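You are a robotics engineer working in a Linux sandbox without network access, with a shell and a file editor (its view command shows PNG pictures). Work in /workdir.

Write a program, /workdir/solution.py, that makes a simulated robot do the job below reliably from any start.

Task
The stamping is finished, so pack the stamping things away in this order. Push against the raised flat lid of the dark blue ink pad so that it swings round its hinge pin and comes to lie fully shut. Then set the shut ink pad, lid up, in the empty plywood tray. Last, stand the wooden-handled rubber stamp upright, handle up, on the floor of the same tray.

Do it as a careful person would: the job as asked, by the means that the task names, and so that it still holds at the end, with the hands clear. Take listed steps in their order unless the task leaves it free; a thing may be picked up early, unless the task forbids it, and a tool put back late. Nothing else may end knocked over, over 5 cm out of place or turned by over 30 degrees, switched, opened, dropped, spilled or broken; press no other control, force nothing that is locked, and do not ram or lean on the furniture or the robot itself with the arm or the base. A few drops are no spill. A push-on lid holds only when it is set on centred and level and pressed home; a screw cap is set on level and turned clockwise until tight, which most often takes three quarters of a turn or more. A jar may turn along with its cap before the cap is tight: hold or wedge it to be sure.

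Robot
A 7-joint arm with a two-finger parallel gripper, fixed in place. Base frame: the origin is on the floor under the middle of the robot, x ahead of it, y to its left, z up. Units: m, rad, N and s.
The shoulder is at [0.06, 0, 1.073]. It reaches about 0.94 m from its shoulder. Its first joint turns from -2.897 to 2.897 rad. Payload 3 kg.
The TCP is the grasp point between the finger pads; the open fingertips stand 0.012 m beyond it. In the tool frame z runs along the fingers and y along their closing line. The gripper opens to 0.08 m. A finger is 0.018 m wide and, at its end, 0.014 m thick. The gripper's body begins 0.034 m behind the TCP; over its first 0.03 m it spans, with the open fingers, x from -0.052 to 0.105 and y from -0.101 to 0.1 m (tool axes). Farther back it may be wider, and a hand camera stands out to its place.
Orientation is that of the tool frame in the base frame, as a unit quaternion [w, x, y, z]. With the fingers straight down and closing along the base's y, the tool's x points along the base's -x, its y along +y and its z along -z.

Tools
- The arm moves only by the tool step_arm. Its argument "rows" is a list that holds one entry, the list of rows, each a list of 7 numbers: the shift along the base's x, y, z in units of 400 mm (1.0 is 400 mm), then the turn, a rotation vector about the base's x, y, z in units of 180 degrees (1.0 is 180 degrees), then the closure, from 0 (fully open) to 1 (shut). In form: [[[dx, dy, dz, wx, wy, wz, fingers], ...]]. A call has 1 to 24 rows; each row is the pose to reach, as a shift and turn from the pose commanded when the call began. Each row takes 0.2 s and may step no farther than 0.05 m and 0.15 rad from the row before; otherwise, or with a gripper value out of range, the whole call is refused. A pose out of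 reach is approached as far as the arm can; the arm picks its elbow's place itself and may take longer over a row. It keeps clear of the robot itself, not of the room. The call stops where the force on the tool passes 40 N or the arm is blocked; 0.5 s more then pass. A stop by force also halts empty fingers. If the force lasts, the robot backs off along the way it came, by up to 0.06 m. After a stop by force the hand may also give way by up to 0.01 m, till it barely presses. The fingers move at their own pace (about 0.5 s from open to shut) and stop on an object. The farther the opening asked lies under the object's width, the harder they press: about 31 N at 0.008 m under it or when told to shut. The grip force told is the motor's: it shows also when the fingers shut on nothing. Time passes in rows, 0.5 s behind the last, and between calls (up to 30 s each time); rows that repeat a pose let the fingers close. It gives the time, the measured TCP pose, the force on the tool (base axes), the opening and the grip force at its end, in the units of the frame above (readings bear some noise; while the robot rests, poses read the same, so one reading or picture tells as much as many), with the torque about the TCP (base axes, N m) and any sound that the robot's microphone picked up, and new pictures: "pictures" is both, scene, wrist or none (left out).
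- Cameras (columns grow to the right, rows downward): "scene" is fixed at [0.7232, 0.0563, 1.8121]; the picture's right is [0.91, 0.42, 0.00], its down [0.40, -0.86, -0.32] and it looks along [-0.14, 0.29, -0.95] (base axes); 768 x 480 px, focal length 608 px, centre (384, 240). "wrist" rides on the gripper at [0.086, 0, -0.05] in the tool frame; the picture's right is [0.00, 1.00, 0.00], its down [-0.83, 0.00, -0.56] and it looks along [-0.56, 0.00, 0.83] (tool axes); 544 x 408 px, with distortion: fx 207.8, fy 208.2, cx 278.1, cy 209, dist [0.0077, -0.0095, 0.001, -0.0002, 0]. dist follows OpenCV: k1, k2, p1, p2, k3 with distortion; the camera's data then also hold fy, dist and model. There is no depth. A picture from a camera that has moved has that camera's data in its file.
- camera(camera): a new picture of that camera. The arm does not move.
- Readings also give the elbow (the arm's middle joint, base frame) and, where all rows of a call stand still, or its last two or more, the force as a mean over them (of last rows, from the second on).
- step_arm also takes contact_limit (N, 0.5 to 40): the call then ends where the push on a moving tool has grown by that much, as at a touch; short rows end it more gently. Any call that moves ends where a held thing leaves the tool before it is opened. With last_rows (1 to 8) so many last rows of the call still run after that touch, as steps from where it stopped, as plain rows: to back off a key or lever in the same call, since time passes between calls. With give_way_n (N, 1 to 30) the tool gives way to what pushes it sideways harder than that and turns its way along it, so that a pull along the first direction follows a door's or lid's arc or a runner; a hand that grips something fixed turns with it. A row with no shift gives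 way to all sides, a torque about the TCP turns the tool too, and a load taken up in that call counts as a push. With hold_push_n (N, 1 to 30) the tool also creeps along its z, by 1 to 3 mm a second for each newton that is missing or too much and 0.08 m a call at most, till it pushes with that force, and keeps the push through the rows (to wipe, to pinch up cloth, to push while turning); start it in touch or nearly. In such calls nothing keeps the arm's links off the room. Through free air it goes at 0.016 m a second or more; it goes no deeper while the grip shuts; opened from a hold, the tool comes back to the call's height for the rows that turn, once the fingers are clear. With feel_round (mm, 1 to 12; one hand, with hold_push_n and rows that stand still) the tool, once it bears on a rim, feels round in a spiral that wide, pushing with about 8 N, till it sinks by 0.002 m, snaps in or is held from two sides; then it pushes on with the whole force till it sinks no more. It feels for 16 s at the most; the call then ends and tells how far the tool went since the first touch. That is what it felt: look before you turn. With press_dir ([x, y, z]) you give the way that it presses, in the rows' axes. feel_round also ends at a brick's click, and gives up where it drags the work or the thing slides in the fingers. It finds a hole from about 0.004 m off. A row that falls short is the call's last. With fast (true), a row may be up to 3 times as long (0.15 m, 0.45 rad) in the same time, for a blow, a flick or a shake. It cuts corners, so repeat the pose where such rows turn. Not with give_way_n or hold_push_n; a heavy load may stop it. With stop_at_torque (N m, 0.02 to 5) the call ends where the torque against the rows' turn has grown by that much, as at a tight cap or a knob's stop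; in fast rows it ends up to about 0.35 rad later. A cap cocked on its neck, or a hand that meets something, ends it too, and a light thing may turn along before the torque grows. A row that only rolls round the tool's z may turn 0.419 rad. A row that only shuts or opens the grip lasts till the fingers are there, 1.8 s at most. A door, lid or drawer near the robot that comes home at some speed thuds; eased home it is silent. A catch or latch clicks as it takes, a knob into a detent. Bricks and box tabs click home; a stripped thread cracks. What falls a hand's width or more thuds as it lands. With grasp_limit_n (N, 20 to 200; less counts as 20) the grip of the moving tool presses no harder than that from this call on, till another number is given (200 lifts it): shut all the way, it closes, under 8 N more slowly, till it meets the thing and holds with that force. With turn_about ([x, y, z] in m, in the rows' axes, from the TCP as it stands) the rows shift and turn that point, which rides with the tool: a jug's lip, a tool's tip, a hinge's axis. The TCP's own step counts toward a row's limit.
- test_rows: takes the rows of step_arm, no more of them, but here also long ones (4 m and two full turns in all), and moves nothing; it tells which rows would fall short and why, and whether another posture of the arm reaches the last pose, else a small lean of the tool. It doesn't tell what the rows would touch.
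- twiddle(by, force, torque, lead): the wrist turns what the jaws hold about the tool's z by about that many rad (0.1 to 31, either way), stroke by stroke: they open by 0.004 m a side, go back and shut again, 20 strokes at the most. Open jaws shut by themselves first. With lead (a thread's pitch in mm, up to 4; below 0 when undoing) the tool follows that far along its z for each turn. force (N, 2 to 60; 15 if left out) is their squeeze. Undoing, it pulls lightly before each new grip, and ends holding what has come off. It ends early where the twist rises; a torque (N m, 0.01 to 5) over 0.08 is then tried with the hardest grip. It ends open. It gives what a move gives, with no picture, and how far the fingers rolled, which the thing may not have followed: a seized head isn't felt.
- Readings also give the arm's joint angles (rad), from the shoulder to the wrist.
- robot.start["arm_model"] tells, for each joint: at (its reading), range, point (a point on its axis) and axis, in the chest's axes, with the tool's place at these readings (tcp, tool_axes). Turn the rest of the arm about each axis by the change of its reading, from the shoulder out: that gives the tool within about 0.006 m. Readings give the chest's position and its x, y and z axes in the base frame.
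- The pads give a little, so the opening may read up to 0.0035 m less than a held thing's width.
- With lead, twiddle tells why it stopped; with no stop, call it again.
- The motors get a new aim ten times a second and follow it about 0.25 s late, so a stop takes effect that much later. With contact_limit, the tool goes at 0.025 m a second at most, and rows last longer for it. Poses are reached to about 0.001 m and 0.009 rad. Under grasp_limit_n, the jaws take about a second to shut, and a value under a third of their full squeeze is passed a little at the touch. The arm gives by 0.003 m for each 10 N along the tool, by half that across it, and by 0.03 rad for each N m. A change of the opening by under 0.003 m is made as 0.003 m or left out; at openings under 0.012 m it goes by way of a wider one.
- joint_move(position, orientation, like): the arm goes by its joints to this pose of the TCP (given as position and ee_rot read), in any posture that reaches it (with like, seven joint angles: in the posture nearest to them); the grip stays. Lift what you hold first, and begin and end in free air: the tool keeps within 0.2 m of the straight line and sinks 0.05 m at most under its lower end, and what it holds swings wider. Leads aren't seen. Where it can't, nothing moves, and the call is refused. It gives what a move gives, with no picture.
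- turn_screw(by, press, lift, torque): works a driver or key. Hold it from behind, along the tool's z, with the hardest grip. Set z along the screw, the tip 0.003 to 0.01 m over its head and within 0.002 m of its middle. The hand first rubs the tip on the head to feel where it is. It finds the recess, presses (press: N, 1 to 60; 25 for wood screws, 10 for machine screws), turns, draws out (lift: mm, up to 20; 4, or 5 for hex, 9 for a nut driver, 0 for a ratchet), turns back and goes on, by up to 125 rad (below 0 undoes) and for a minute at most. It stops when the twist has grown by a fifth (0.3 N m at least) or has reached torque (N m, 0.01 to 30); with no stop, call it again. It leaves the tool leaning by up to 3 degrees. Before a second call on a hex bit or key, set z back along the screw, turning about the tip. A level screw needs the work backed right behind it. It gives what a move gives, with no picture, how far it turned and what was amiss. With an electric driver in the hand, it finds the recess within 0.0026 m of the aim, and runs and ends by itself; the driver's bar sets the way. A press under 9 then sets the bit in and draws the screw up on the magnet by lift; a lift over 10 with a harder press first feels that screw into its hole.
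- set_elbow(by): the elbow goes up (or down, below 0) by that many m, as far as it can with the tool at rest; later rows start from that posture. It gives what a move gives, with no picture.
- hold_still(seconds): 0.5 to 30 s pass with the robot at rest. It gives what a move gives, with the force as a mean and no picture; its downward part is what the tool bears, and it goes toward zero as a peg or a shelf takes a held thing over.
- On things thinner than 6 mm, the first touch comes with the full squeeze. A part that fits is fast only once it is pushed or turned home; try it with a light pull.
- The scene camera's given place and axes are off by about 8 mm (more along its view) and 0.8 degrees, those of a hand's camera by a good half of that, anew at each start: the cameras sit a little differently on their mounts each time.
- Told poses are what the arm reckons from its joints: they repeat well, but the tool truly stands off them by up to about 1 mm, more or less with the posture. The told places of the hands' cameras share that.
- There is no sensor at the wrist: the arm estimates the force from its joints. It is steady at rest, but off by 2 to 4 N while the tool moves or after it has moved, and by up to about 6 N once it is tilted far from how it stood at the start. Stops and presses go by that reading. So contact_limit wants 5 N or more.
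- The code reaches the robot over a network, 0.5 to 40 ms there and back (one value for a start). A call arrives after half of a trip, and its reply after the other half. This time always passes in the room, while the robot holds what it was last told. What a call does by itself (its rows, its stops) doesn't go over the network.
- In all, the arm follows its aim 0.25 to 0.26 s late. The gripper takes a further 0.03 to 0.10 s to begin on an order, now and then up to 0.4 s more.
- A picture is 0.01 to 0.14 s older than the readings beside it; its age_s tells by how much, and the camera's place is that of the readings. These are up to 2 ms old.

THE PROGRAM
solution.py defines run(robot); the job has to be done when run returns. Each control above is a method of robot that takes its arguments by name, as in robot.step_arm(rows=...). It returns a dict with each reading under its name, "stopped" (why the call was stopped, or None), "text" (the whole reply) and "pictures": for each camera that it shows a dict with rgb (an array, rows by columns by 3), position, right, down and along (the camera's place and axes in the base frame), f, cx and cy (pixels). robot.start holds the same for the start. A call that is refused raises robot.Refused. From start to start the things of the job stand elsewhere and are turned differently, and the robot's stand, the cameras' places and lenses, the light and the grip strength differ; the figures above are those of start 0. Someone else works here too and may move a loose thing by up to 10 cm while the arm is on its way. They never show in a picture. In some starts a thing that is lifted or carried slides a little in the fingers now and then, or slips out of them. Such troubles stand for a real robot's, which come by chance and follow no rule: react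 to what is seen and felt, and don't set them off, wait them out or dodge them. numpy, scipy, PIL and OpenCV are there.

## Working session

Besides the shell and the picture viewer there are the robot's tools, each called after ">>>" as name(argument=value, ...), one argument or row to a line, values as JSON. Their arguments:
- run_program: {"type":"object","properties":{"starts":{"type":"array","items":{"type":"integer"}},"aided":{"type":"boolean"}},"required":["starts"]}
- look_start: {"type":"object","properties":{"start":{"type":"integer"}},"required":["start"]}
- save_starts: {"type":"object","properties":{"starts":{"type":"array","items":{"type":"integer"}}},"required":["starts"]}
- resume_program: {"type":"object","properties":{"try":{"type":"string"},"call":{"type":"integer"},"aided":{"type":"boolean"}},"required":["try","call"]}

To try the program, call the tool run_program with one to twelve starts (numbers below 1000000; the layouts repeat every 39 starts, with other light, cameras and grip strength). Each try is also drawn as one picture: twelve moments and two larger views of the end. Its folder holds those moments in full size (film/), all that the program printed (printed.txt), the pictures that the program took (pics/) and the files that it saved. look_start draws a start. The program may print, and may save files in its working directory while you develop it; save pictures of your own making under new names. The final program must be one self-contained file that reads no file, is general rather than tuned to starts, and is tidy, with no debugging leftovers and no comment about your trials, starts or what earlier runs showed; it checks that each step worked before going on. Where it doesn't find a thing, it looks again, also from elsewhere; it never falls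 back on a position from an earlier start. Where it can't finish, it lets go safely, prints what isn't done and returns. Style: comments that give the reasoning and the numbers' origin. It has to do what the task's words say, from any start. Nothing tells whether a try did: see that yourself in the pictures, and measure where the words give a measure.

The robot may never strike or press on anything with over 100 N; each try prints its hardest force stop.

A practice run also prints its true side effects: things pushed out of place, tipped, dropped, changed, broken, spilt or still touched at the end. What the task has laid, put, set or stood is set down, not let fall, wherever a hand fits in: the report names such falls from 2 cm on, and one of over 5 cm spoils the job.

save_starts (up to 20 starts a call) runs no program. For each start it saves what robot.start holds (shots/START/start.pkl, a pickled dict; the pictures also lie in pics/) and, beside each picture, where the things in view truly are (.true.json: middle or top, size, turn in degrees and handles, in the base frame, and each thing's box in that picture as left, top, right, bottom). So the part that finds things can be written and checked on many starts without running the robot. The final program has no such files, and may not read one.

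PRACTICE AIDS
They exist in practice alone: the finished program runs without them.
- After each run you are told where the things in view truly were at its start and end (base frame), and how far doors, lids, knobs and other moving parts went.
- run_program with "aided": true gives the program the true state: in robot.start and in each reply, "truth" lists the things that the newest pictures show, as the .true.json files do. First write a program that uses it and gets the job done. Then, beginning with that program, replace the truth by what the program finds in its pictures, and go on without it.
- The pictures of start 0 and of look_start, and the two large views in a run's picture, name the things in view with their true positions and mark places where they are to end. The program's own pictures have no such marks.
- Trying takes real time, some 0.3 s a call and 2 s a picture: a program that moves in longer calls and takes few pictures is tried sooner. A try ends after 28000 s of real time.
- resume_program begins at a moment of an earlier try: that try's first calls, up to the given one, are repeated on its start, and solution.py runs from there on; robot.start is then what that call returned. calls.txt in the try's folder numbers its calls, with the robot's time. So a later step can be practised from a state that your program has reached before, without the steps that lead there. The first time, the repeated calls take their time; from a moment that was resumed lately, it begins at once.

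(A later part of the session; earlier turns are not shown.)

>>> run_program(
  starts=[53,59,77,46,73,55,92,98],
  aided=true,
)

```text
start 53: the program ran to its end; ended at 47 s after 47 calls; force stops 0; side effects: stamp tipped; picture: runs/004_start53/film.png
truly, at the start (base frame, m): lid of the ink pad middle [0.768, 0.134, 0.806], turned to 105.0 degrees (shut 0.0, open 180.0); ink pad middle [0.722, 0.148, 0.767], turned -106.0 degrees; plywood tray top [0.409, 0.469, 0.765], turned -72.0 degrees; rubber stamp middle [0.64, 0.288, 0.795], turned -149.0 degrees
truly, at the end (base frame, m): lid of the ink pad middle [0.421, 0.431, 0.783], turned to 4.3 degrees (shut 0.0, open 180.0); ink pad middle [0.421, 0.431, 0.772], turned -72.0 degrees; plywood tray top [0.409, 0.469, 0.765], turned -72.0 degrees; rubber stamp middle [0.615, 0.329, 0.773], turned -149.0 degrees; plywood tray middle [0.409, 0.469, 0.771], turned -72.0 degrees; rubber ring middle [0.502, 0.743, 0.785]; padauk pipe bowl middle [0.622, 0.598, 0.776], turned -130.0 degrees; bloodwood pipe stem middle [0.489, 0.754, 0.794], turned 18.0 degrees; bloodwood pipe bowl middle [0.489, 0.754, 0.778], turned 18.0 degrees; oblong dish middle [0.653, 0.589, 0.769], turned -43.0 degrees; rubber ring middle [0.56, 0.769, 0.785]; walnut pipe stem middle [0.55, 0.781, 0.795], turned 10.0 degrees; paper towel middle [0.658, 0.636, 0.76], its own corners [[0.382, 0.714, 0.761], [0.735, 0.361, 0.762], [0.933, 0.559, 0.763], [0.58, 0.912, 0.76]], 100% lying open; walnut pipe bowl middle [0.55, 0.781, 0.779], turned 10.0 degrees; blue polishing cloth middle [0.672, 0.643, 0.773], its own corners [[0.636, 0.635, 0.767], [0.678, 0.609, 0.77], [0.703, 0.648, 0.765], [0.665, 0.678, 0.768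]], 94% lying open; padauk pipe stem middle [0.693, 0.582, 0.776], turned 131.0 degrees
truly, parts that move: lid of the ink pad turns from 0 (shut) to 180 (open) degrees: 105 at the start, -0 to 105 on the way, 4.3 at the end; wheels of the buffer turns from 0 (shut) to 360 (open) degrees: 0 at the start, 0 to 0 on the way, 0 at the end; switch of the buffer turns from -12 (shut) to 12 (open) degrees: -12 at the start, -12 to -12 on the way, -12 at the end
24  0.52  0.32  1.84 -0.21  0.82  0.13]
    {'lid': ([0.421, 0.431, 0.783], 4.3, None), 'pad': ([0.421, 0.431, 0.772], -72.0, 0), 'tray': ([0.409, 0.469, 0.765], -72.0, None), 'stamp': ([0.615, 0.329, 0.773], -149.0, 90)}
move t=34.2 [0.6147, 0.3299, 0.86] err [-0.3  0.9  0. ] F [2.4, 0.8, -0.2] w 0.08 0.0 stop None [ 0.26  0.59  0.3   1.83 -0.24  0.76  0.14]
move t=35.1 [0.6157, 0.3293, 0.8161] err [0.7 0.3 0.1] F [0.2, 0.1, 3.5] w 0.08 0.0 stop None [ 0.28  0.67  0.27  1.83 -0.27  0.68  0.16]
grip 0.0 32.9 [0.4, -0.7, 3.0]
    {'lid': ([0.421, 0.431, 0.783], 4.3, None), 'pad': ([0.421, 0.431, 0.772], -72.0, 0), 'tray': ([0.409, 0.469, 0.765], -72.0, None), 'stamp': ([0.615, 0.329, 0.773], -149.0, 90)}
move t=37.4 [0.6145, 0.3285, 0.8514] err [-0.9  0.1 -0.5] F [-0.7, 1.7, 3.4] w 0.0 32.6 stop None [ 0.26  0.6   0.29  1.84 -0.24  0.74  0.14]
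    {'lid': ([0.421, 0.431, 0.783], 4.3, None), 'pad': ([0.421, 0.431, 0.772], -72.0, 0), 'tray': ([0.409, 0.469, 0.765], -72.0, None), 'stamp': ([0.615, 0.329, 0.773], -149.0, 90)}
move t=39.0 [0.5405, 0.3946, 0.8519] err [0.7 0.2 0.5] F [0.9, 0.6, 0.6] w 0.0 31.9 stop None [ 0.31  0.56  0.39  1.94 -0.33  0.7  -0.09]
    {'lid': ([0.421, 0.431, 0.783], 4.3, None), 'pad': ([0.421, 0.431, 0.772], -72.0, 0), 'tray': ([0.409, 0.469, 0.765], -72.0, None), 'stamp': ([0.615, 0.329, 0.773], -149.0, 90)}
move t=40.5 [0.4643, 0.4606, 0.852] err [-0.8  0.4  0.6] F [1.6, 1.0, 1.3] w 0.0 32.6 stop None [ 0.37  0.56  0.5   1.96 -0.41  0.71 -0.32]
    {'lid': ([0.421, 0.431, 0.783], 4.3, None), 'pad': ([0.421, 0.431, 0.772], -72.0, 0), 'tray': ([0.409, 0.469, 0.765], -72.0, None), 'stamp': ([0.615, 0.329, 0.773], -149.0, 90)}
move t=42.0 [0.3918, 0.5261, 0.8506] err [ 1.3  0.  -0.8] F [0.0, -0.5, 3.8] w 0.0 32.2 stop None [ 0.45  0.62  0.59  1.92 -0.49  0.75 -0.56]
    {'lid': ([0.421, 0.431, 0.783], 4.3, None), 'pad': ([0.421, 0.431, 0.772], -72.0, 0), 'tray': ([0.409, 0.469, 0.765], -72.0, None), 'stamp': ([0.615, 0.329, 0.773], -149.0, 90)}
move t=44.2 [0.3902, 0.526, 0.8101] err [-0.3 -0.1  0.1] F [-0.2, 0.8, 1.3] w 0.0 32.4 stop None [ 0.48  0.7   0.54  1.91 -0.54  0.69 -0.53]
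grip 0.08 0.2 [-0.3, 0.8, 1.2]
move t=46.8 [0.3904, 0.5261, 0.9099] err [ 0.2  0.1 -0.3] F [1.1, -1.9, -1.1] w 0.08 0.0 stop None [ 0.38  0.52  0.68  1.92 -0.43  0.85 -0.6 ]
    {'lid': ([0.421, 0.431, 0.783], 4.3, None), 'pad': ([0.421, 0.431, 0.772], -72.0, 0), 'tray': ([0.409, 0.469, 0.765], -72.0, None), 'stamp': ([0.615, 0.329, 0.773], -149.0, 90)}

start 59: the program ran to its end; ended at 50 s after 47 calls; force stops 0; side effects: stamp tipped; picture: runs/004_start59/film.png
truly, at the start (base frame, m): lid of the ink pad middle [0.787, 0.218, 0.806], turned to 105.0 degrees (shut 0.0, open 180.0); ink pad middle [0.739, 0.221, 0.767], turned -93.0 degrees; plywood tray top [0.184, 0.622, 0.765], turned -71.0 degrees; rubber stamp middle [0.51, 0.394, 0.795], turned -5.0 degrees; plywood tray middle [0.184, 0.622, 0.771], turned -71.0 degrees
truly, at the end (base frame, m): lid of the ink pad middle [0.198, 0.583, 0.781], turned to 0.0 degrees (shut 0.0, open 180.0); ink pad middle [0.198, 0.583, 0.772], turned -71.0 degrees; plywood tray top [0.184, 0.622, 0.765], turned -71.0 degrees; rubber stamp middle [0.409, 0.446, 0.773], turned 50.0 degrees; plywood tray middle [0.184, 0.622, 0.771], turned -71.0 degrees; bloodwood pipe stem middle [0.348, 0.895, 0.794], turned 18.0 degrees; rubber ring middle [0.36, 0.884, 0.785]; bloodwood pipe bowl middle [0.348, 0.895, 0.778], turned 18.0 degrees; padauk pipe bowl middle [0.48, 0.739, 0.776], turned -130.0 degrees; walnut pipe stem middle [0.409, 0.922, 0.795], turned 10.0 degrees; rubber ring middle [0.419, 0.91, 0.785]; walnut pipe bowl middle [0.409, 0.922, 0.779], turned 10.0 degrees; oblong dish middle [0.511, 0.731, 0.769], turned -43.0 degrees; order list middle [0.38, 0.972, 0.761], its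 own corners [[0.207, 0.938, 0.76], [0.369, 0.796, 0.761], [0.553, 1.005, 0.76], [0.391, 1.148, 0.76]], 100% lying open; paper towel middle [0.516, 0.778, 0.76], its own corners [[0.24, 0.856, 0.761], [0.594, 0.502, 0.762], [0.792, 0.7, 0.763], [0.438, 1.054, 0.76]], 100% lying open; blue polishing cloth middle [0.53, 0.784, 0.773], its own corners [[0.495, 0.777, 0.767], [0.537, 0.751, 0.77], [0.562, 0.79, 0.765], [0.523, 0.819, 0.768]], 94% lying open
truly, parts that move: lid of the ink pad turns from 0 (shut) to 180 (open) degrees: 105 at the start, -0 to 105 on the way, 0 at the end; switch of the buffer turns from -12 (shut) to 12 (open) degrees: -12 at the start, -12 to -12 on the way, -12 at the end; left eye shield of the buffer turns from 0 (shut) to 95 (open) degrees: -0 at the start, -0 to -0 on the way, -0 at the end; wheels of the buffer turns from 0 (shut) to 360 (open) degrees: 0 at the start, 0 to 0 on the way, 0 at the end
.1 stop None [ 0.93  0.3  -0.03  2.16  0.02  0.68  0.02]
    {'lid': ([0.198, 0.583, 0.781], 0.0, None), 'pad': ([0.198, 0.583, 0.772], -71.0, 0), 'tray': ([0.184, 0.622, 0.765], -71.0, None), 'stamp': ([0.409, 0.446, 0.773], 50.0, 90)}
move t=36.6 [0.4085, 0.4465, 0.86] err [-0.5  0.5  0. ] F [0.2, 0.9, 1.1] w 0.08 0.1 stop None [ 0.97  0.38 -0.06  2.16  0.04  0.61  0.01]
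move t=37.6 [0.4092, 0.4461, 0.8161] err [0.2 0.1 0.1] F [1.0, 1.8, 1.6] w 0.08 0.1 stop None [ 0.96  0.48 -0.05  2.15  0.04  0.51 -0.01]
grip 0.0 19.8 [0.9, 1.7, 1.3]
    {'lid': ([0.198, 0.583, 0.781], 0.0, None), 'pad': ([0.198, 0.583, 0.772], -71.0, 0), 'tray': ([0.184, 0.622, 0.765], -71.0, None), 'stamp': ([0.409, 0.446, 0.773], 50.0, 90)}
move t=39.9 [0.4092, 0.4458, 0.852] err [ 0.1 -0.1  0. ] F [1.2, 0.5, -1.4] w 0.0 20.0 stop None [ 0.96  0.39 -0.05  2.17  0.04  0.58  0.  ]
    {'lid': ([0.198, 0.583, 0.781], 0.0, None), 'pad': ([0.198, 0.583, 0.772], -71.0, 0), 'tray': ([0.184, 0.622, 0.765], -71.0, None), 'stamp': ([0.409, 0.446, 0.773], 50.0, 90)}
move t=41.6 [0.3275, 0.5234, 0.8523] err [-0.1 -0.   0.3] F [2.0, 0.3, -0.9] w 0.0 20.0 stop None [ 1.05  0.44  0.05  2.08 -0.04  0.62 -0.09]
    {'lid': ([0.198, 0.583, 0.781], 0.0, None), 'pad': ([0.198, 0.583, 0.772], -71.0, 0), 'tray': ([0.184, 0.622, 0.765], -71.0, None), 'stamp': ([0.409, 0.446, 0.773], 50.0, 90)}
move t=43.4 [0.2461, 0.6011, 0.8519] err [ 0.1  0.  -0.1] F [1.1, -0.2, 0.1] w 0.0 19.7 stop None [ 1.15  0.54  0.12  1.91 -0.1   0.7  -0.23]
    {'lid': ([0.198, 0.583, 0.781], 0.0, None), 'pad': ([0.198, 0.583, 0.772], -71.0, 0), 'tray': ([0.184, 0.622, 0.765], -71.0, None), 'stamp': ([0.409, 0.446, 0.773], 50.0, 90)}
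move t=45.1 [0.1647, 0.6795, 0.8526] err [0.2 0.8 0.6] F [1.8, 0.1, 0.5] w 0.0 20.3 stop None [ 1.24  0.7   0.21  1.65 -0.18  0.81 -0.37]
    {'lid': ([0.198, 0.583, 0.781], 0.0, None), 'pad': ([0.198, 0.583, 0.772], -71.0, 0), 'tray': ([0.184, 0.622, 0.765], -71.0, None), 'stamp': ([0.409, 0.446, 0.773], 50.0, 90)}
move t=47.4 [0.1644, 0.6785, 0.8092] err [-0.1 -0.2 -0.8] F [2.3, 1.2, 1.2] w 0.0 20.1 stop None [ 1.24  0.78  0.2   1.63 -0.2   0.75 -0.37]
grip 0.08 0.0 [2.3, 1.2, 1.2]
move t=50.2 [0.1644, 0.6773, 0.9091] err [-0.1 -1.2 -0.3] F [0.6, 0.3, -0.9] w 0.08 0.1 stop None [ 1.21  0.61  0.24  1.65 -0.17  0.91 -0.39]
    {'lid': ([0.198, 0.583, 0.781], 0.0, None), 'pad': ([0.198, 0.583, 0.772], -71.0, 0), 'tray': ([0.184, 0.622, 0.765], -71.0, None), 'stamp': ([0.409, 0.446, 0.773], 50.0, 90)}

start 77: the program ran to its end; ended at 50 s after 47 calls; force stops 0; side effects: stamp tipped; picture: runs/004_start77/film.png
truly, at the start (base frame, m): lid of the ink pad middle [0.765, 0.195, 0.806], turned to 105.0 degrees (shut 0.0, open 180.0); ink pad middle [0.718, 0.206, 0.767], turned -103.0 degrees; plywood tray top [0.165, 0.622, 0.765], turned 54.0 degrees; rubber stamp middle [0.529, 0.345, 0.795], turned -124.0 degrees
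truly, at the end (base frame, m): lid of the ink pad middle [0.143, 0.591, 0.783], turned to 3.7 degrees (shut 0.0, open 180.0); ink pad middle [0.143, 0.591, 0.772], turned -126.0 degrees; plywood tray top [0.165, 0.622, 0.765], turned 54.0 degrees; rubber stamp middle [0.49, 0.372, 0.773], turned -124.0 degrees; plywood tray middle [0.165, 0.622, 0.771], turned 54.0 degrees; bloodwood pipe stem middle [0.348, 0.825, 0.794], turned 18.0 degrees; rubber ring middle [0.36, 0.814, 0.785]; bloodwood pipe bowl middle [0.348, 0.825, 0.778], turned 18.0 degrees; walnut pipe stem middle [0.409, 0.852, 0.795], turned 10.0 degrees; rubber ring middle [0.419, 0.839, 0.785]; walnut pipe bowl middle [0.409, 0.852, 0.779], turned 10.0 degrees; padauk pipe bowl middle [0.48, 0.669, 0.776], turned -130.0 degrees; order list middle [0.38, 0.901, 0.761], its own corners [[0.206, 0.868, 0.76], [0.369, 0.725, 0.761], [0.553, 0.935, 0.76], [0.391, 1.077, 0.76]], 100% lying open; oblong dish middle [0.511, 0.66, 0.769], turned -43.0 degrees; maple pipe stem middle [0.453, 0.87, 0.794], turned 17.0 degrees; rubber ring middle [0.466, 0.858, 0.785]
truly, parts that move: lid of the ink pad turns from 0 (shut) to 180 (open) degrees: 105 at the start, -0 to 105 on the way, 3.7 at the end; switch of the buffer turns from -12 (shut) to 12 (open) degrees: -12 at the start, -12 to -12 on the way, -12 at the end; wheels of the buffer turns from 0 (shut) to 360 (open) degrees: 0 at the start, 0 to 0 on the way, 0 at the end
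 0.2   2.15 -0.09  0.7  -0.2 ]
    {'lid': ([0.143, 0.591, 0.783], 3.7, None), 'pad': ([0.143, 0.591, 0.772], -126.0, 0), 'tray': ([0.165, 0.622, 0.765], 54.0, None), 'stamp': ([0.49, 0.372, 0.773], -124.0, 90)}
move t=35.9 [0.4899, 0.3728, 0.8597] err [-0.1  0.8 -0.3] F [0.7, 0.1, -0.5] w 0.0799 0.0 stop None [ 0.52  0.39  0.19  2.15 -0.13  0.61 -0.17]
move t=36.8 [0.4903, 0.372, 0.8164] err [0.3 0.  0.4] F [-0.3, -0.1, 0.5] w 0.0799 0.0 stop None [ 0.53  0.48  0.17  2.15 -0.16  0.52 -0.16]
grip 0.0 19.8 [-0.5, -0.4, -0.1]
    {'lid': ([0.143, 0.591, 0.783], 3.7, None), 'pad': ([0.143, 0.591, 0.772], -126.0, 0), 'tray': ([0.165, 0.622, 0.765], 54.0, None), 'stamp': ([0.49, 0.372, 0.773], -124.0, 90)}
move t=39.1 [0.4899, 0.3715, 0.8523] err [-0.2 -0.4 -0. ] F [-0.5, -0.6, 1.1] w 0.0 19.8 stop None [ 0.52  0.4   0.19  2.16 -0.13  0.58 -0.18]
    {'lid': ([0.143, 0.591, 0.783], 3.7, None), 'pad': ([0.143, 0.591, 0.772], -126.0, 0), 'tray': ([0.165, 0.622, 0.765], 54.0, None), 'stamp': ([0.49, 0.372, 0.773], -124.0, 90)}
move t=41.0 [0.3939, 0.4714, 0.8522] err [ 0.5  0.2 -0.1] F [0.8, 0.3, -0.2] w 0.0 19.6 stop None [ 0.72  0.43  0.23  2.12 -0.17  0.6   0.11]
    {'lid': ([0.143, 0.591, 0.783], 3.7, None), 'pad': ([0.143, 0.591, 0.772], -126.0, 0), 'tray': ([0.165, 0.622, 0.765], 54.0, None), 'stamp': ([0.49, 0.372, 0.773], -124.0, 90)}
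move t=43.0 [0.297, 0.5705, 0.852] err [ 0.2 -0.4 -0.3] F [-0.1, -0.9, -0.3] w 0.0 19.8 stop None [ 0.95  0.53  0.24  1.95 -0.19  0.69  0.34]
    {'lid': ([0.143, 0.591, 0.783], 3.7, None), 'pad': ([0.143, 0.591, 0.772], -126.0, 0), 'tray': ([0.165, 0.622, 0.765], 54.0, None), 'stamp': ([0.49, 0.372, 0.773], -124.0, 90)}
move t=44.9 [0.2, 0.6702, 0.852] err [-0.3 -0.3 -0.3] F [0.1, -1.4, 1.0] w 0.0 19.8 stop None [ 1.15  0.7   0.25  1.66 -0.22  0.81  0.55]
    {'lid': ([0.143, 0.591, 0.783], 3.7, None), 'pad': ([0.143, 0.591, 0.772], -126.0, 0), 'tray': ([0.165, 0.622, 0.765], 54.0, None), 'stamp': ([0.49, 0.372, 0.773], -124.0, 90)}
move t=47.1 [0.2, 0.6712, 0.811] err [-0.3  0.7  1. ] F [-0.8, -0.6, 0.5] w 0.0 19.2 stop None [ 1.16  0.78  0.23  1.64 -0.24  0.75  0.56]
grip 0.0799 0.1 [-0.3, -0.9, -0.2]
move t=49.7 [0.2003, 0.6709, 0.9099] err [ 0.2 -0.2 -0.9] F [0.1, -0.5, -0.3] w 0.0799 0.2 stop None [ 1.13  0.61  0.27  1.65 -0.2   0.91  0.54]
    {'lid': ([0.143, 0.591, 0.783], 3.7, None), 'pad': ([0.143, 0.591, 0.772], -126.0, 0), 'tray': ([0.165, 0.622, 0.765], 54.0, None), 'stamp': ([0.49, 0.372, 0.773], -124.0, 90)}

start 46: the program ran to its end; ended at 48 s after 47 calls; force stops 0; side effects: stamp tipped; work tray was pushed out of place; picture: runs/004_start46/film.png
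truly, at the start (base frame, m): lid of the ink pad middle [0.833, 0.057, 0.806], turned to 105.0 degrees (shut 0.0, open 180.0); ink pad middle [0.786, 0.068, 0.767], turned -104.0 degrees; plywood tray top [0.411, 0.559, 0.765], turned -143.0 degrees; rubber stamp middle [0.542, 0.313, 0.795], turned 150.0 degrees
truly, at the end (base frame, m): lid of the ink pad middle [0.313, 0.617, 0.776], turned to -0.0 degrees (shut 0.0, open 180.0); ink pad middle [0.313, 0.616, 0.767], turned -179.0 degrees; plywood tray top [0.345, 0.755, 0.765], turned 151.0 degrees; plywood tray middle [0.345, 0.755, 0.771], turned 151.0 degrees; bloodwood pipe stem middle [0.489, 0.825, 0.794], turned 18.0 degrees; rubber ring middle [0.502, 0.814, 0.785]; bloodwood pipe bowl middle [0.489, 0.825, 0.778], turned 18.0 degrees; padauk pipe bowl middle [0.621, 0.669, 0.776], turned -130.0 degrees; walnut pipe stem middle [0.55, 0.852, 0.795], turned 10.0 degrees; walnut pipe bowl middle [0.55, 0.852, 0.779], turned 10.0 degrees; oblong dish middle [0.653, 0.66, 0.769], turned -43.0 degrees; paper towel middle [0.659, 0.709, 0.763], its own corners [[0.415, 0.812, 0.812], [0.737, 0.434, 0.778], [0.933, 0.63, 0.763], [0.579, 0.983, 0.76]], 94% lying open; maple pipe stem middle [0.595, 0.87, 0.794], turned 17.0 degrees; order list middle [0.521, 0.901, 0.762], its own corners [[0.35, 0.869, 0.78], [0.51, 0.725, 0.761], [0.694, 0.935, 0.76], [0.532, 1.077, 0.76]], 100% lying open; blue polishing cloth middle [0.671, 0.714, 0.773], its own corners [[0.636, 0.706, 0.767], [0.678, 0.68, 0.77], [0.703, 0.719, 0.765], [0.664, 0.749, 0.768]], 94% lying open; padauk pipe stem middle [0.693, 0.653, 0.776], turned 131.0 degrees
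truly, parts that move: lid of the ink pad turns from 0 (shut) to 180 (open) degrees: 105 at the start, -0 to 105 on the way, -0 at the end; switch of the buffer turns from -12 (shut) to 12 (open) degrees: -12 at the start, -12 to -12 on the way, -12 at the end
09  1.28  0.08  1.04  1.49]
    {'lid': ([0.314, 0.632, 0.786], -0.0, None), 'pad': ([0.315, 0.635, 0.777], 173.0, 18), 'tray': ([0.345, 0.755, 0.765], 151.0, None), 'stamp': ([0.282, 0.715, 0.788], 166.0, 59)}
move t=36.1 [0.2821, 0.7149, 0.8606] err [ 0.1 -0.1  0.6] F [-0.5, 1.5, 0.9] w 0.08 0.0 stop None [ 1.33  0.88 -0.08  1.28  0.08  0.99  1.47]
move t=37.1 [0.2818, 0.715, 0.8154] err [-0.2  0.  -0.6] F [-0.2, -0.3, 0.3] w 0.08 0.1 stop None [ 1.32  0.96 -0.08  1.27  0.08  0.92  1.47]
grip 0.0 26.9 [0.2, 1.4, 0.5]
    {'lid': ([0.313, 0.617, 0.776], -0.0, None), 'pad': ([0.313, 0.616, 0.767], -179.0, 0), 'tray': ([0.345, 0.755, 0.765], 151.0, None), 'stamp': ([0.261, 0.69, 0.773], -174.0, 90)}
move t=39.5 [0.2818, 0.7152, 0.8517] err [0.1 0.2 0.5] F [0.3, 0.9, 1.3] w 0.0 26.8 stop None [ 1.32  0.89 -0.08  1.28  0.08  0.97  1.48]
    {'lid': ([0.313, 0.617, 0.776], -0.0, None), 'pad': ([0.313, 0.616, 0.767], -179.0, 0), 'tray': ([0.345, 0.755, 0.765], 151.0, None), 'stamp': ([0.261, 0.69, 0.773], -174.0, 90)}
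move t=40.7 [0.3288, 0.7025, 0.8511] err [-0.  -1.  -0.6] F [0.1, 0.4, 1.5] w 0.0 27.4 stop None [ 1.25  0.91 -0.06  1.25  0.06  0.99  1.31]
    {'lid': ([0.313, 0.617, 0.776], -0.0, None), 'pad': ([0.313, 0.616, 0.767], -179.0, 0), 'tray': ([0.345, 0.755, 0.765], 151.0, None), 'stamp': ([0.261, 0.69, 0.773], -174.0, 90)}
move t=41.9 [0.3757, 0.6929, 0.8521] err [-0.1  1.   0.4] F [-0.6, 0.6, 0.7] w 0.0 27.3 stop None [ 1.18  0.94 -0.05  1.2   0.05  1.    1.16]
    {'lid': ([0.313, 0.617, 0.776], -0.0, None), 'pad': ([0.313, 0.616, 0.767], -179.0, 0), 'tray': ([0.345, 0.755, 0.765], 151.0, None), 'stamp': ([0.261, 0.69, 0.773], -174.0, 90)}
move t=43.0 [0.4222, 0.68, 0.8511] err [-0.7 -0.2 -0.6] F [-1.2, 1.7, 1.1] w 0.0 27.1 stop None [ 1.1   0.98 -0.04  1.11  0.03  1.04  1.  ]
    {'lid': ([0.313, 0.617, 0.776], -0.0, None), 'pad': ([0.313, 0.616, 0.767], -179.0, 0), 'tray': ([0.345, 0.755, 0.765], 151.0, None), 'stamp': ([0.261, 0.69, 0.773], -174.0, 90)}
move t=45.2 [0.424, 0.6795, 0.8103] err [ 1.1 -0.7  0.3] F [-0.3, -0.2, -1.4] w 0.0 27.9 stop None [ 1.1   1.06 -0.04  1.09  0.03  0.99  1.  ]
grip 0.08 0.1 [0.2, 1.1, -1.2]
move t=47.8 [0.4231, 0.6802, 0.9106] err [-0.8  0.6  0. ] F [-1.0, 1.6, 0.1] w 0.08 0.1 stop None [ 1.1   0.91 -0.03  1.09  0.03  1.14  1.  ]
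    {'lid': ([0.313, 0.617, 0.776], -0.0, None), 'pad': ([0.313, 0.616, 0.767], -179.0, 0), 'tray': ([0.345, 0.755, 0.765], 151.0, None), 'stamp': ([0.261, 0.69, 0.773], -174.0, 90)}

start 73: the program ran to its end; ended at 42 s after 48 calls; force stops 0; side effects: none; picture: runs/004_start73/film.png
truly, at the start (base frame, m): lid of the ink pad middle [0.824, 0.027, 0.806], turned to 105.0 degrees (shut 0.0, open 180.0); ink pad middle [0.777, 0.018, 0.767], turned -79.0 degrees; plywood tray top [0.364, 0.6, 0.765], turned -36.0 degrees; rubber stamp middle [0.645, 0.332, 0.795], turned -83.0 degrees; plywood tray middle [0.364, 0.6, 0.771], turned -36.0 degrees
truly, at the end (base frame, m): lid of the ink pad middle [0.611, 0.252, 0.785], turned to -0.0 degrees (shut 0.0, open 180.0); ink pad middle [0.612, 0.253, 0.777], turned -139.0 degrees; plywood tray top [0.364, 0.6, 0.765], turned -36.0 degrees; rubber stamp middle [0.645, 0.332, 0.795], turned -83.0 degrees; lid middle [0.855, 0.467, 0.78], turned -33.0 degrees; bar of buffing compound middle [0.926, 0.375, 0.771], turned -31.0 degrees
truly, parts that move: lid of the ink pad turns from 0 (shut) to 180 (open) degrees: 105 at the start, -0 to 105 on the way, -0 at the end; switch of the buffer turns from -12 (shut) to 12 (open) degrees: -12 at the start, -12 to -12 on the way, -12 at the end; right eye shield of the buffer turns from 0 (shut) to 95 (open) degrees: -0 at the start, -0 to -0 on the way, -0 at the end
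.611, 0.252, 0.785], -0.0, None), 'pad': ([0.612, 0.253, 0.777], -139.0, 10), 'tray': ([0.364, 0.6, 0.765], -36.0, None), 'stamp': ([0.645, 0.332, 0.795], -83.0, 0)}
move t=32.5 [0.6148, 0.2525, 0.9305] err [-30.2 -79.5  70.5] F [0.8, -0.3, -0.1] w 0.0801 0.2 stop None [ 1.56  1.6  -1.72  1.87  1.55  1.72  2.08]
move t=33.3 [0.6148, 0.2525, 0.9304] err [-30.2 -79.5 114.4] F [0.9, -0.3, 0.1] w 0.0801 0.1 stop None [ 1.56  1.6  -1.72  1.87  1.55  1.72  2.08]
grip 0.0 22.5 [0.9, -0.1, -0.1]
    {'lid': ([0.611, 0.252, 0.785], -0.0, None), 'pad': ([0.612, 0.253, 0.777], -139.0, 10), 'tray': ([0.364, 0.6, 0.765], -36.0, None), 'stamp': ([0.645, 0.332, 0.795], -83.0, 0)}
move t=35.6 [0.6145, 0.2528, 0.9663] err [-0.3  0.3 -0.1] F [1.5, -0.3, -0.8] w 0.0 23.1 stop None [ 1.54  1.59 -1.8   1.85  1.53  1.79  2.08]
    {'lid': ([0.611, 0.252, 0.785], -0.0, None), 'pad': ([0.612, 0.253, 0.777], -139.0, 10), 'tray': ([0.364, 0.6, 0.765], -36.0, None), 'stamp': ([0.645, 0.332, 0.795], -83.0, 0)}
move t=36.3 [0.6131, 0.2532, 0.9663] err [  98.3 -127.1    0. ] F [0.3, -0.1, -0.6] w 0.0 23.0 stop None [ 1.51  1.72 -1.88  1.86  1.64  1.91  2.07]
    {'lid': ([0.611, 0.252, 0.785], -0.0, None), 'pad': ([0.612, 0.253, 0.777], -139.0, 10), 'tray': ([0.364, 0.6, 0.765], -36.0, None), 'stamp': ([0.645, 0.332, 0.795], -83.0, 0)}
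move t=37.1 [0.611, 0.2546, 0.9665] err [ 1.959e+02 -2.532e+02  2.000e-01] F [-0.3, 0.4, -0.4] w 0.0 22.6 stop None [ 1.56  1.58 -1.79  1.86  1.52  1.78  2.08]
    {'lid': ([0.611, 0.252, 0.785], -0.0, None), 'pad': ([0.612, 0.253, 0.777], -139.0, 10), 'tray': ([0.364, 0.6, 0.765], -36.0, None), 'stamp': ([0.645, 0.332, 0.795], -83.0, 0)}
move t=38.6 [0.611, 0.2546, 0.9663] err [ 295.5 -380.7    0. ] F [0.1, 0.3, -0.7] w 0.0 23.0 stop None [ 1.56  1.58 -1.79  1.86  1.52  1.78  2.08]
    {'lid': ([0.611, 0.252, 0.785], -0.0, None), 'pad': ([0.612, 0.253, 0.777], -139.0, 10), 'tray': ([0.364, 0.6, 0.765], -36.0, None), 'stamp': ([0.645, 0.332, 0.795], -83.0, 0)}
move t=39.4 [0.611, 0.2546, 0.9663] err [ 295.5 -380.7  156.3] F [0.0, 0.2, -0.9] w 0.0 22.8 stop None [ 1.56  1.58 -1.79  1.86  1.52  1.78  2.08]
grip 0.0798 0.0 [0.0, 0.1, -0.5]
move t=42.2 [0.6102, 0.254, 1.066] err [-0.8 -0.6 -0.4] F [0.3, 0.3, -0.1] w 0.0798 0.0 stop None [ 1.42  1.65 -2.07  1.74  1.57  2.07  2.07]
    {'lid': ([0.611, 0.252, 0.785], -0.0, None), 'pad': ([0.612, 0.253, 0.777], -139.0, 10), 'tray': ([0.364, 0.6, 0.765], -36.0, None), 'stamp': ([0.645, 0.332, 0.795], -83.0, 0)}

start 55: the program ran to its end; ended at 50 s after 47 calls; force stops 0; side effects: stamp tipped; picture: runs/004_start55/film.png
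truly, at the start (base frame, m): lid of the ink pad middle [0.831, 0.156, 0.806], turned to 105.0 degrees (shut 0.0, open 180.0); ink pad middle [0.783, 0.152, 0.767], turned -86.0 degrees; plywood tray top [0.426, 0.52, 0.765], turned -25.0 degrees; rubber stamp middle [0.637, 0.295, 0.795], turned 10.0 degrees
truly, at the end (base frame, m): lid of the ink pad middle [0.392, 0.535, 0.781], turned to -0.0 degrees (shut 0.0, open 180.0); ink pad middle [0.392, 0.535, 0.772], turned 156.0 degrees; plywood tray top [0.426, 0.52, 0.765], turned -25.0 degrees; rubber stamp middle [0.628, 0.343, 0.773], turned 11.0 degrees; plywood tray middle [0.426, 0.52, 0.771], turned -25.0 degrees; padauk pipe bowl middle [0.586, 0.633, 0.776], turned -130.0 degrees; oblong dish middle [0.617, 0.625, 0.769], turned -43.0 degrees; pat of beeswax middle [0.669, 0.56, 0.769], turned -80.0 degrees; padauk pipe stem middle [0.658, 0.617, 0.776], turned 131.0 degrees; paper towel middle [0.622, 0.672, 0.76], its own corners [[0.347, 0.75, 0.761], [0.7, 0.396, 0.762], [0.898, 0.594, 0.763], [0.545, 0.948, 0.76]], 100% lying open; blue polishing cloth middle [0.636, 0.678, 0.773], its own corners [[0.601, 0.671, 0.767], [0.643, 0.645, 0.77], [0.668, 0.684, 0.765], [0.629, 0.713, 0.768]], 94% lying open; rubber ring middle [0.688, 0.668, 0.762]; rubber ring middle [0.466, 0.778, 0.785]; bloodwood pipe stem middle [0.454, 0.789, 0.794], turned 18.0 degrees; bloodwood pipe bowl middle [0.454, 0.789, 0.778], turned 18.0 degrees; rubber ring middle [0.715, 0.674, 0.762]
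truly, parts that move: lid of the ink pad turns from 0 (shut) to 180 (open) degrees: 105 at the start, -0 to 105 on the way, -0 at the end; switch of the buffer turns from -12 (shut) to 12 (open) degrees: -12 at the start, -12 to -12 on the way, -12 at the end; left eye shield of the buffer turns from 0 (shut) to 95 (open) degrees: -0 at the start, -0 to -0 on the way, -0 at the end; wheels of the buffer turns from 0 (shut) to 360 (open) degrees: 0 at the start, 0 to 0 on the way, 0 at the end
0.56  0.55 -0.02  1.75  0.01  0.85  0.34]
    {'lid': ([0.392, 0.535, 0.781], -0.0, None), 'pad': ([0.392, 0.535, 0.772], 156.0, 0), 'tray': ([0.426, 0.52, 0.765], -25.0, None), 'stamp': ([0.628, 0.343, 0.773], 11.0, 90)}
move t=36.4 [0.6281, 0.3433, 0.8604] err [0.1 0.3 0.4] F [-0.3, -1.1, 0.6] w 0.0799 0.0 stop None [ 0.56  0.61 -0.02  1.76  0.01  0.76  0.34]
move t=37.4 [0.6275, 0.3428, 0.8153] err [-0.5 -0.2 -0.7] F [-0.1, 0.3, 0.7] w 0.0799 0.0 stop None [ 0.56  0.7  -0.02  1.75  0.01  0.7   0.35]
grip 0.0 18.2 [-0.3, 0.3, 0.6]
    {'lid': ([0.392, 0.535, 0.781], -0.0, None), 'pad': ([0.392, 0.535, 0.772], 156.0, 0), 'tray': ([0.426, 0.52, 0.765], -25.0, None), 'stamp': ([0.628, 0.343, 0.773], 11.0, 90)}
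move t=40.1 [0.6277, 0.3427, 0.8511] err [ 0.2  0.1 -0.3] F [-0.3, 2.0, -0.8] w 0.0 18.1 stop None [ 0.56  0.62 -0.02  1.76  0.01  0.76  0.35]
    {'lid': ([0.392, 0.535, 0.781], -0.0, None), 'pad': ([0.392, 0.535, 0.772], 156.0, 0), 'tray': ([0.426, 0.52, 0.765], -25.0, None), 'stamp': ([0.628, 0.343, 0.773], 11.0, 90)}
move t=41.6 [0.5783, 0.393, 0.8514] err [-0.3 -0.3  0.3] F [0.1, 0.7, -0.5] w 0.0 17.7 stop None [ 0.68  0.59 -0.04  1.82  0.03  0.73  0.65]
    {'lid': ([0.392, 0.535, 0.781], -0.0, None), 'pad': ([0.392, 0.535, 0.772], 156.0, 0), 'tray': ([0.426, 0.52, 0.765], -25.0, None), 'stamp': ([0.628, 0.343, 0.773], 11.0, 90)}
move t=43.0 [0.53, 0.4443, 0.8512] err [0.5 0.3 0.1] F [-0.2, 0.5, -0.4] w 0.0 18.0 stop None [ 0.81  0.58 -0.06  1.84  0.05  0.72  0.96]
    {'lid': ([0.392, 0.535, 0.781], -0.0, None), 'pad': ([0.392, 0.535, 0.772], 156.0, 0), 'tray': ([0.426, 0.52, 0.765], -25.0, None), 'stamp': ([0.628, 0.343, 0.773], 11.0, 90)}
move t=44.4 [0.4801, 0.4942, 0.8514] err [-0.3 -0.4  0.3] F [1.3, 1.1, -0.1] w 0.0 18.1 stop None [ 0.94  0.59 -0.08  1.83  0.06  0.73  1.26]
    {'lid': ([0.392, 0.535, 0.781], -0.0, None), 'pad': ([0.392, 0.535, 0.772], 156.0, 0), 'tray': ([0.426, 0.52, 0.765], -25.0, None), 'stamp': ([0.628, 0.343, 0.773], 11.0, 90)}
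move t=46.7 [0.4803, 0.4952, 0.809] err [-0.1  0.6 -1. ] F [0.2, 1.2, 1.2] w 0.0 18.7 stop None [ 0.96  0.67 -0.09  1.81  0.11  0.66  1.23]
grip 0.0799 0.1 [0.7, -0.4, 0.9]
move t=49.8 [0.4806, 0.4941, 0.9092] err [ 0.  -1.  -0.1] F [-0.8, 1.8, 0.7] w 0.0799 0.1 stop None [ 0.96  0.49 -0.11  1.81  0.08  0.84  1.25]
    {'lid': ([0.392, 0.535, 0.781], -0.0, None), 'pad': ([0.392, 0.535, 0.772], 156.0, 0), 'tray': ([0.426, 0.52, 0.765], -25.0, None), 'stamp': ([0.628, 0.343, 0.773], 11.0, 90)}

start 92: the program ran to its end; ended at 21 s after 22 calls; force stops 0; side effects: none; picture: runs/004_start92/film.png
truly, at the start (base frame, m): lid of the ink pad middle [0.768, 0.135, 0.806], turned to 105.0 degrees (shut 0.0, open 180.0); ink pad middle [0.721, 0.148, 0.767], turned -106.0 degrees; plywood tray top [0.409, 0.469, 0.765], turned -72.0 degrees; rubber stamp middle [0.64, 0.288, 0.795], turned -149.0 degrees
truly, at the end (base frame, m): lid of the ink pad middle [0.723, 0.148, 0.784], turned to 13.2 degrees (shut 0.0, open 180.0); ink pad middle [0.721, 0.148, 0.767], turned -103.0 degrees; plywood tray top [0.409, 0.469, 0.765], turned -72.0 degrees; rubber stamp middle [0.64, 0.288, 0.795], turned -149.0 degrees; lid middle [0.891, 0.432, 0.78], turned -33.0 degrees; tin of paste wax middle [0.891, 0.432, 0.77], turned -33.0 degrees; yellow rag middle [1.051, 0.223, 0.762], its own corners [[0.964, 0.212, 0.762], [1.061, 0.137, 0.761], [1.132, 0.235, 0.765], [1.036, 0.306, 0.763]], 95% lying open; pat of beeswax middle [0.704, 0.525, 0.769], turned -80.0 degrees
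truly, parts that move: lid of the ink pad turns from 0 (shut) to 180 (open) degrees: 105 at the start, -0 to 105 on the way, 13.2 at the end; wheels of the buffer turns from 0 (shut) to 360 (open) degrees: 0 at the start, 0 to 0 on the way, 0 at the end; switch of the buffer turns from -12 (shut) to 12 (open) degrees: -12 at the start, -12 to -12 on the way, -12 at the end
-0.6, 0.5, 1.1] w 0.0798 0.0 stop None [-0.09  0.68  0.36  1.7  -0.31  0.82 -0.88]
    {'lid': ([0.719, 0.149, 0.776], -0.0, None), 'pad': ([0.719, 0.149, 0.767], -106.0, 0), 'tray': ([0.409, 0.469, 0.765], -72.0, None), 'stamp': ([0.64, 0.288, 0.795], -149.0, 0)}
move t=14.9 [0.7192, 0.1496, 0.7995] err [ 0.2  0.6 -0.5] F [-1.5, -0.5, 1.8] w 0.0798 0.0 stop None [-0.06  0.79  0.32  1.67 -0.34  0.73 -0.86]
move t=15.6 [0.719, 0.1489, 0.8004] err [ 0.  -0.1  0.4] F [-1.1, 0.0, 1.2] w 0.0798 0.0 stop None [-0.07  0.79  0.32  1.68 -0.34  0.74 -0.86]
move t=17.2 [0.7186, 0.1489, 0.7742] err [-0.4 -0.1 -0.3] F [-1.0, 0.5, 1.7] w 0.0798 0.1 stop None [-0.05  0.84  0.31  1.66 -0.36  0.7  -0.86]
grip 0.0747 45.2 [-1.6, 0.0, 1.5]
    {'lid': ([0.719, 0.149, 0.776], 0.0, None), 'pad': ([0.719, 0.149, 0.767], -106.0, 0), 'tray': ([0.409, 0.469, 0.765], -72.0, None), 'stamp': ([0.64, 0.288, 0.795], -149.0, 0)}
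move t=19.2 [0.7185, 0.1489, 0.8102] err [ 0.  -0.1  0.1] F [-0.4, 0.1, 0.8] w 0.0756 0.1 stop None [-0.07  0.77  0.33  1.68 -0.34  0.75 -0.87]
    {'lid': ([0.723, 0.147, 0.791], 19.2, None), 'pad': ([0.721, 0.148, 0.771], -105.0, 4), 'tray': ([0.409, 0.469, 0.765], -72.0, None), 'stamp': ([0.64, 0.288, 0.795], -149.0, 0)}
move t=20.0 [0.7105, 0.1564, 0.8105] err [ 91.  -86.5   0.3] F [-1.0, -0.6, 2.3] w 0.0 35.0 stop stopped in row 1: the held thing left the tool; the commanded pose is now the measured one [-0.06  0.75  0.33  1.71 -0.34  0.74 -0.86]
    {'lid': ([0.723, 0.148, 0.784], 13.2, None), 'pad': ([0.721, 0.148, 0.767], -103.0, 0), 'tray': ([0.409, 0.469, 0.765], -72.0, None), 'stamp': ([0.64, 0.288, 0.795], -149.0, 0)}
t: 20.0
position: [0.7105, 0.1564, 0.8105]
ee_rot: [0.0, -0.607, 0.794, 0.0]
contact_force: [-1.0, -0.6, 2.3]
moment: [-0.13, -0.08, 0.13]
width: 0.0
finger_force: 35.0
joint angles: [-0.063, 0.754, 0.333, 1.71, -0.34, 0.735, -0.864]
elbow: [0.334, 0.01, 1.25]
joints allow a turn about the tool's z of: [3.665, -3.142]
chest position: [0.0, -0.0001, 1.0731]
chest axes: [[1.0, 0.0, -0.0001], [0.0, 1.0, 0.0], [0.0001, 0.0, 1.0]]
stopped in row 1: the held thing left the tool; the commanded pose is now the measured one
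move t=21.1 [0.7104, 0.1566, 0.9104] err [-0.1  0.2 -0.1] F [-1.0, 0.7, -0.1] w 0.0798 0.1 stop None [-0.1   0.58  0.39  1.72 -0.27  0.89 -0.9 ]
    {'lid': ([0.723, 0.148, 0.784], 13.2, None), 'pad': ([0.721, 0.148, 0.767], -103.0, 0), 'tray': ([0.409, 0.469, 0.765], -72.0, None), 'stamp': ([0.64, 0.288, 0.795], -149.0, 0)}

start 98: the program ran to its end; ended at 52 s after 47 calls; force stops 0; side effects: stamp tipped; picture: runs/004_start98/film.png
truly, at the start (base frame, m): lid of the ink pad middle [0.787, 0.218, 0.806], turned to 105.0 degrees (shut 0.0, open 180.0); ink pad middle [0.738, 0.221, 0.767], turned -93.0 degrees; plywood tray top [0.184, 0.622, 0.765], turned -71.0 degrees; rubber stamp middle [0.51, 0.394, 0.795], turned -5.0 degrees
truly, at the end (base frame, m): lid of the ink pad middle [0.195, 0.584, 0.781], turned to 0.1 degrees (shut 0.0, open 180.0); ink pad middle [0.195, 0.584, 0.772], turned -72.0 degrees; plywood tray top [0.184, 0.622, 0.765], turned -71.0 degrees; rubber stamp middle [0.414, 0.446, 0.773], turned 46.0 degrees; plywood tray middle [0.184, 0.622, 0.771], turned -71.0 degrees; bloodwood pipe stem middle [0.348, 0.896, 0.794], turned 18.0 degrees; rubber ring middle [0.36, 0.884, 0.785]; bloodwood pipe bowl middle [0.348, 0.895, 0.778], turned 18.0 degrees; padauk pipe bowl middle [0.48, 0.74, 0.776], turned -130.0 degrees; walnut pipe stem middle [0.409, 0.923, 0.795], turned 10.0 degrees; rubber ring middle [0.419, 0.91, 0.785]; walnut pipe bowl middle [0.408, 0.923, 0.779], turned 10.0 degrees; oblong dish middle [0.511, 0.731, 0.769], turned -43.0 degrees; order list middle [0.38, 0.972, 0.761], its own corners [[0.206, 0.938, 0.76], [0.369, 0.796, 0.761], [0.553, 1.005, 0.76], [0.391, 1.148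, 0.76]], 100% lying open; paper towel middle [0.516, 0.778, 0.76], its own corners [[0.24, 0.856, 0.761], [0.594, 0.502, 0.762], [0.792, 0.7, 0.763], [0.438, 1.054, 0.76]], 100% lying open; maple pipe stem middle [0.453, 0.941, 0.794], turned 17.0 degrees
truly, parts that move: lid of the ink pad turns from 0 (shut) to 180 (open) degrees: 105 at the start, -0 to 105 on the way, 0.1 at the end; switch of the buffer turns from -12 (shut) to 12 (open) degrees: -12 at the start, -12 to -12 on the way, -12 at the end; wheels of the buffer turns from 0 (shut) to 360 (open) degrees: 0 at the start, 0 to 0 on the way, 0 at the end
 [ 0.53  0.32  0.37  2.14 -0.18  0.7   0.22]
    {'lid': ([0.195, 0.584, 0.781], 0.1, None), 'pad': ([0.195, 0.584, 0.772], -72.0, 0), 'tray': ([0.184, 0.622, 0.765], -71.0, None), 'stamp': ([0.414, 0.446, 0.773], 46.0, 90)}
move t=38.5 [0.4141, 0.4463, 0.8603] err [0.1 0.3 0.3] F [-0.5, 1.5, 0.5] w 0.0801 0.0 stop None [ 0.55  0.41  0.34  2.14 -0.23  0.62  0.25]
move t=39.5 [0.4139, 0.4458, 0.816] err [-0.1 -0.2  0. ] F [-0.8, 0.3, 0.7] w 0.0801 0.0 stop None [ 0.58  0.5   0.3   2.13 -0.28  0.54  0.3 ]
grip 0.0 33.3 [-0.8, 0.1, 0.4]
    {'lid': ([0.195, 0.584, 0.781], 0.1, None), 'pad': ([0.195, 0.584, 0.772], -72.0, 0), 'tray': ([0.184, 0.622, 0.765], -71.0, None), 'stamp': ([0.414, 0.446, 0.773], 46.0, 90)}
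move t=41.8 [0.4137, 0.4459, 0.8519] err [-0.1  0.2  0. ] F [-0.4, 0.6, -0.8] w 0.0 32.8 stop None [ 0.56  0.42  0.34  2.15 -0.24  0.61  0.26]
    {'lid': ([0.195, 0.584, 0.781], 0.1, None), 'pad': ([0.195, 0.584, 0.772], -72.0, 0), 'tray': ([0.184, 0.622, 0.765], -71.0, None), 'stamp': ([0.414, 0.446, 0.773], 46.0, 90)}
move t=43.7 [0.3301, 0.523, 0.8518] err [-0.5 -0.5 -0.1] F [0.1, 0.4, -0.7] w 0.0 33.7 stop None [ 0.68  0.49  0.42  2.07 -0.33  0.65  0.15]
    {'lid': ([0.195, 0.584, 0.781], 0.1, None), 'pad': ([0.195, 0.584, 0.772], -72.0, 0), 'tray': ([0.184, 0.622, 0.765], -71.0, None), 'stamp': ([0.414, 0.446, 0.773], 46.0, 90)}
move t=45.5 [0.2486, 0.6018, 0.8523] err [1.1 0.7 0.4] F [0.0, 0.5, 0.3] w 0.0 33.2 stop None [ 0.8   0.61  0.5   1.89 -0.41  0.75 -0.01]
    {'lid': ([0.195, 0.584, 0.781], 0.1, None), 'pad': ([0.195, 0.584, 0.772], -72.0, 0), 'tray': ([0.184, 0.622, 0.765], -71.0, None), 'stamp': ([0.414, 0.446, 0.773], 46.0, 90)}
move t=47.3 [0.164, 0.6784, 0.8515] err [-0.5 -0.3 -0.4] F [0.5, 0.4, 0.0] w 0.0 33.5 stop None [ 0.96  0.78  0.55  1.63 -0.49  0.87 -0.2 ]
    {'lid': ([0.195, 0.584, 0.781], 0.1, None), 'pad': ([0.195, 0.584, 0.772], -72.0, 0), 'tray': ([0.184, 0.622, 0.765], -71.0, None), 'stamp': ([0.414, 0.446, 0.773], 46.0, 90)}
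move t=49.5 [0.1642, 0.6784, 0.81] err [-0.3 -0.3  0. ] F [-0.7, 0.6, -0.1] w 0.0 33.2 stop None [ 0.98  0.85  0.51  1.62 -0.53  0.81 -0.19]
grip 0.0794 0.1 [-0.7, 0.7, 0.1]
move t=52.2 [0.1642, 0.6783, 0.9094] err [ 0.3 -0.2 -0.5] F [-0.1, 0.4, 0.0] w 0.0794 0.1 stop None [ 0.94  0.69  0.58  1.62 -0.44  0.97 -0.24]
    {'lid': ([0.195, 0.584, 0.781], 0.1, None), 'pad': ([0.195, 0.584, 0.772], -72.0, 0), 'tray': ([0.184, 0.622, 0.765], -71.0, None), 'stamp': ([0.414, 0.446, 0.773], 46.0, 90)}
```

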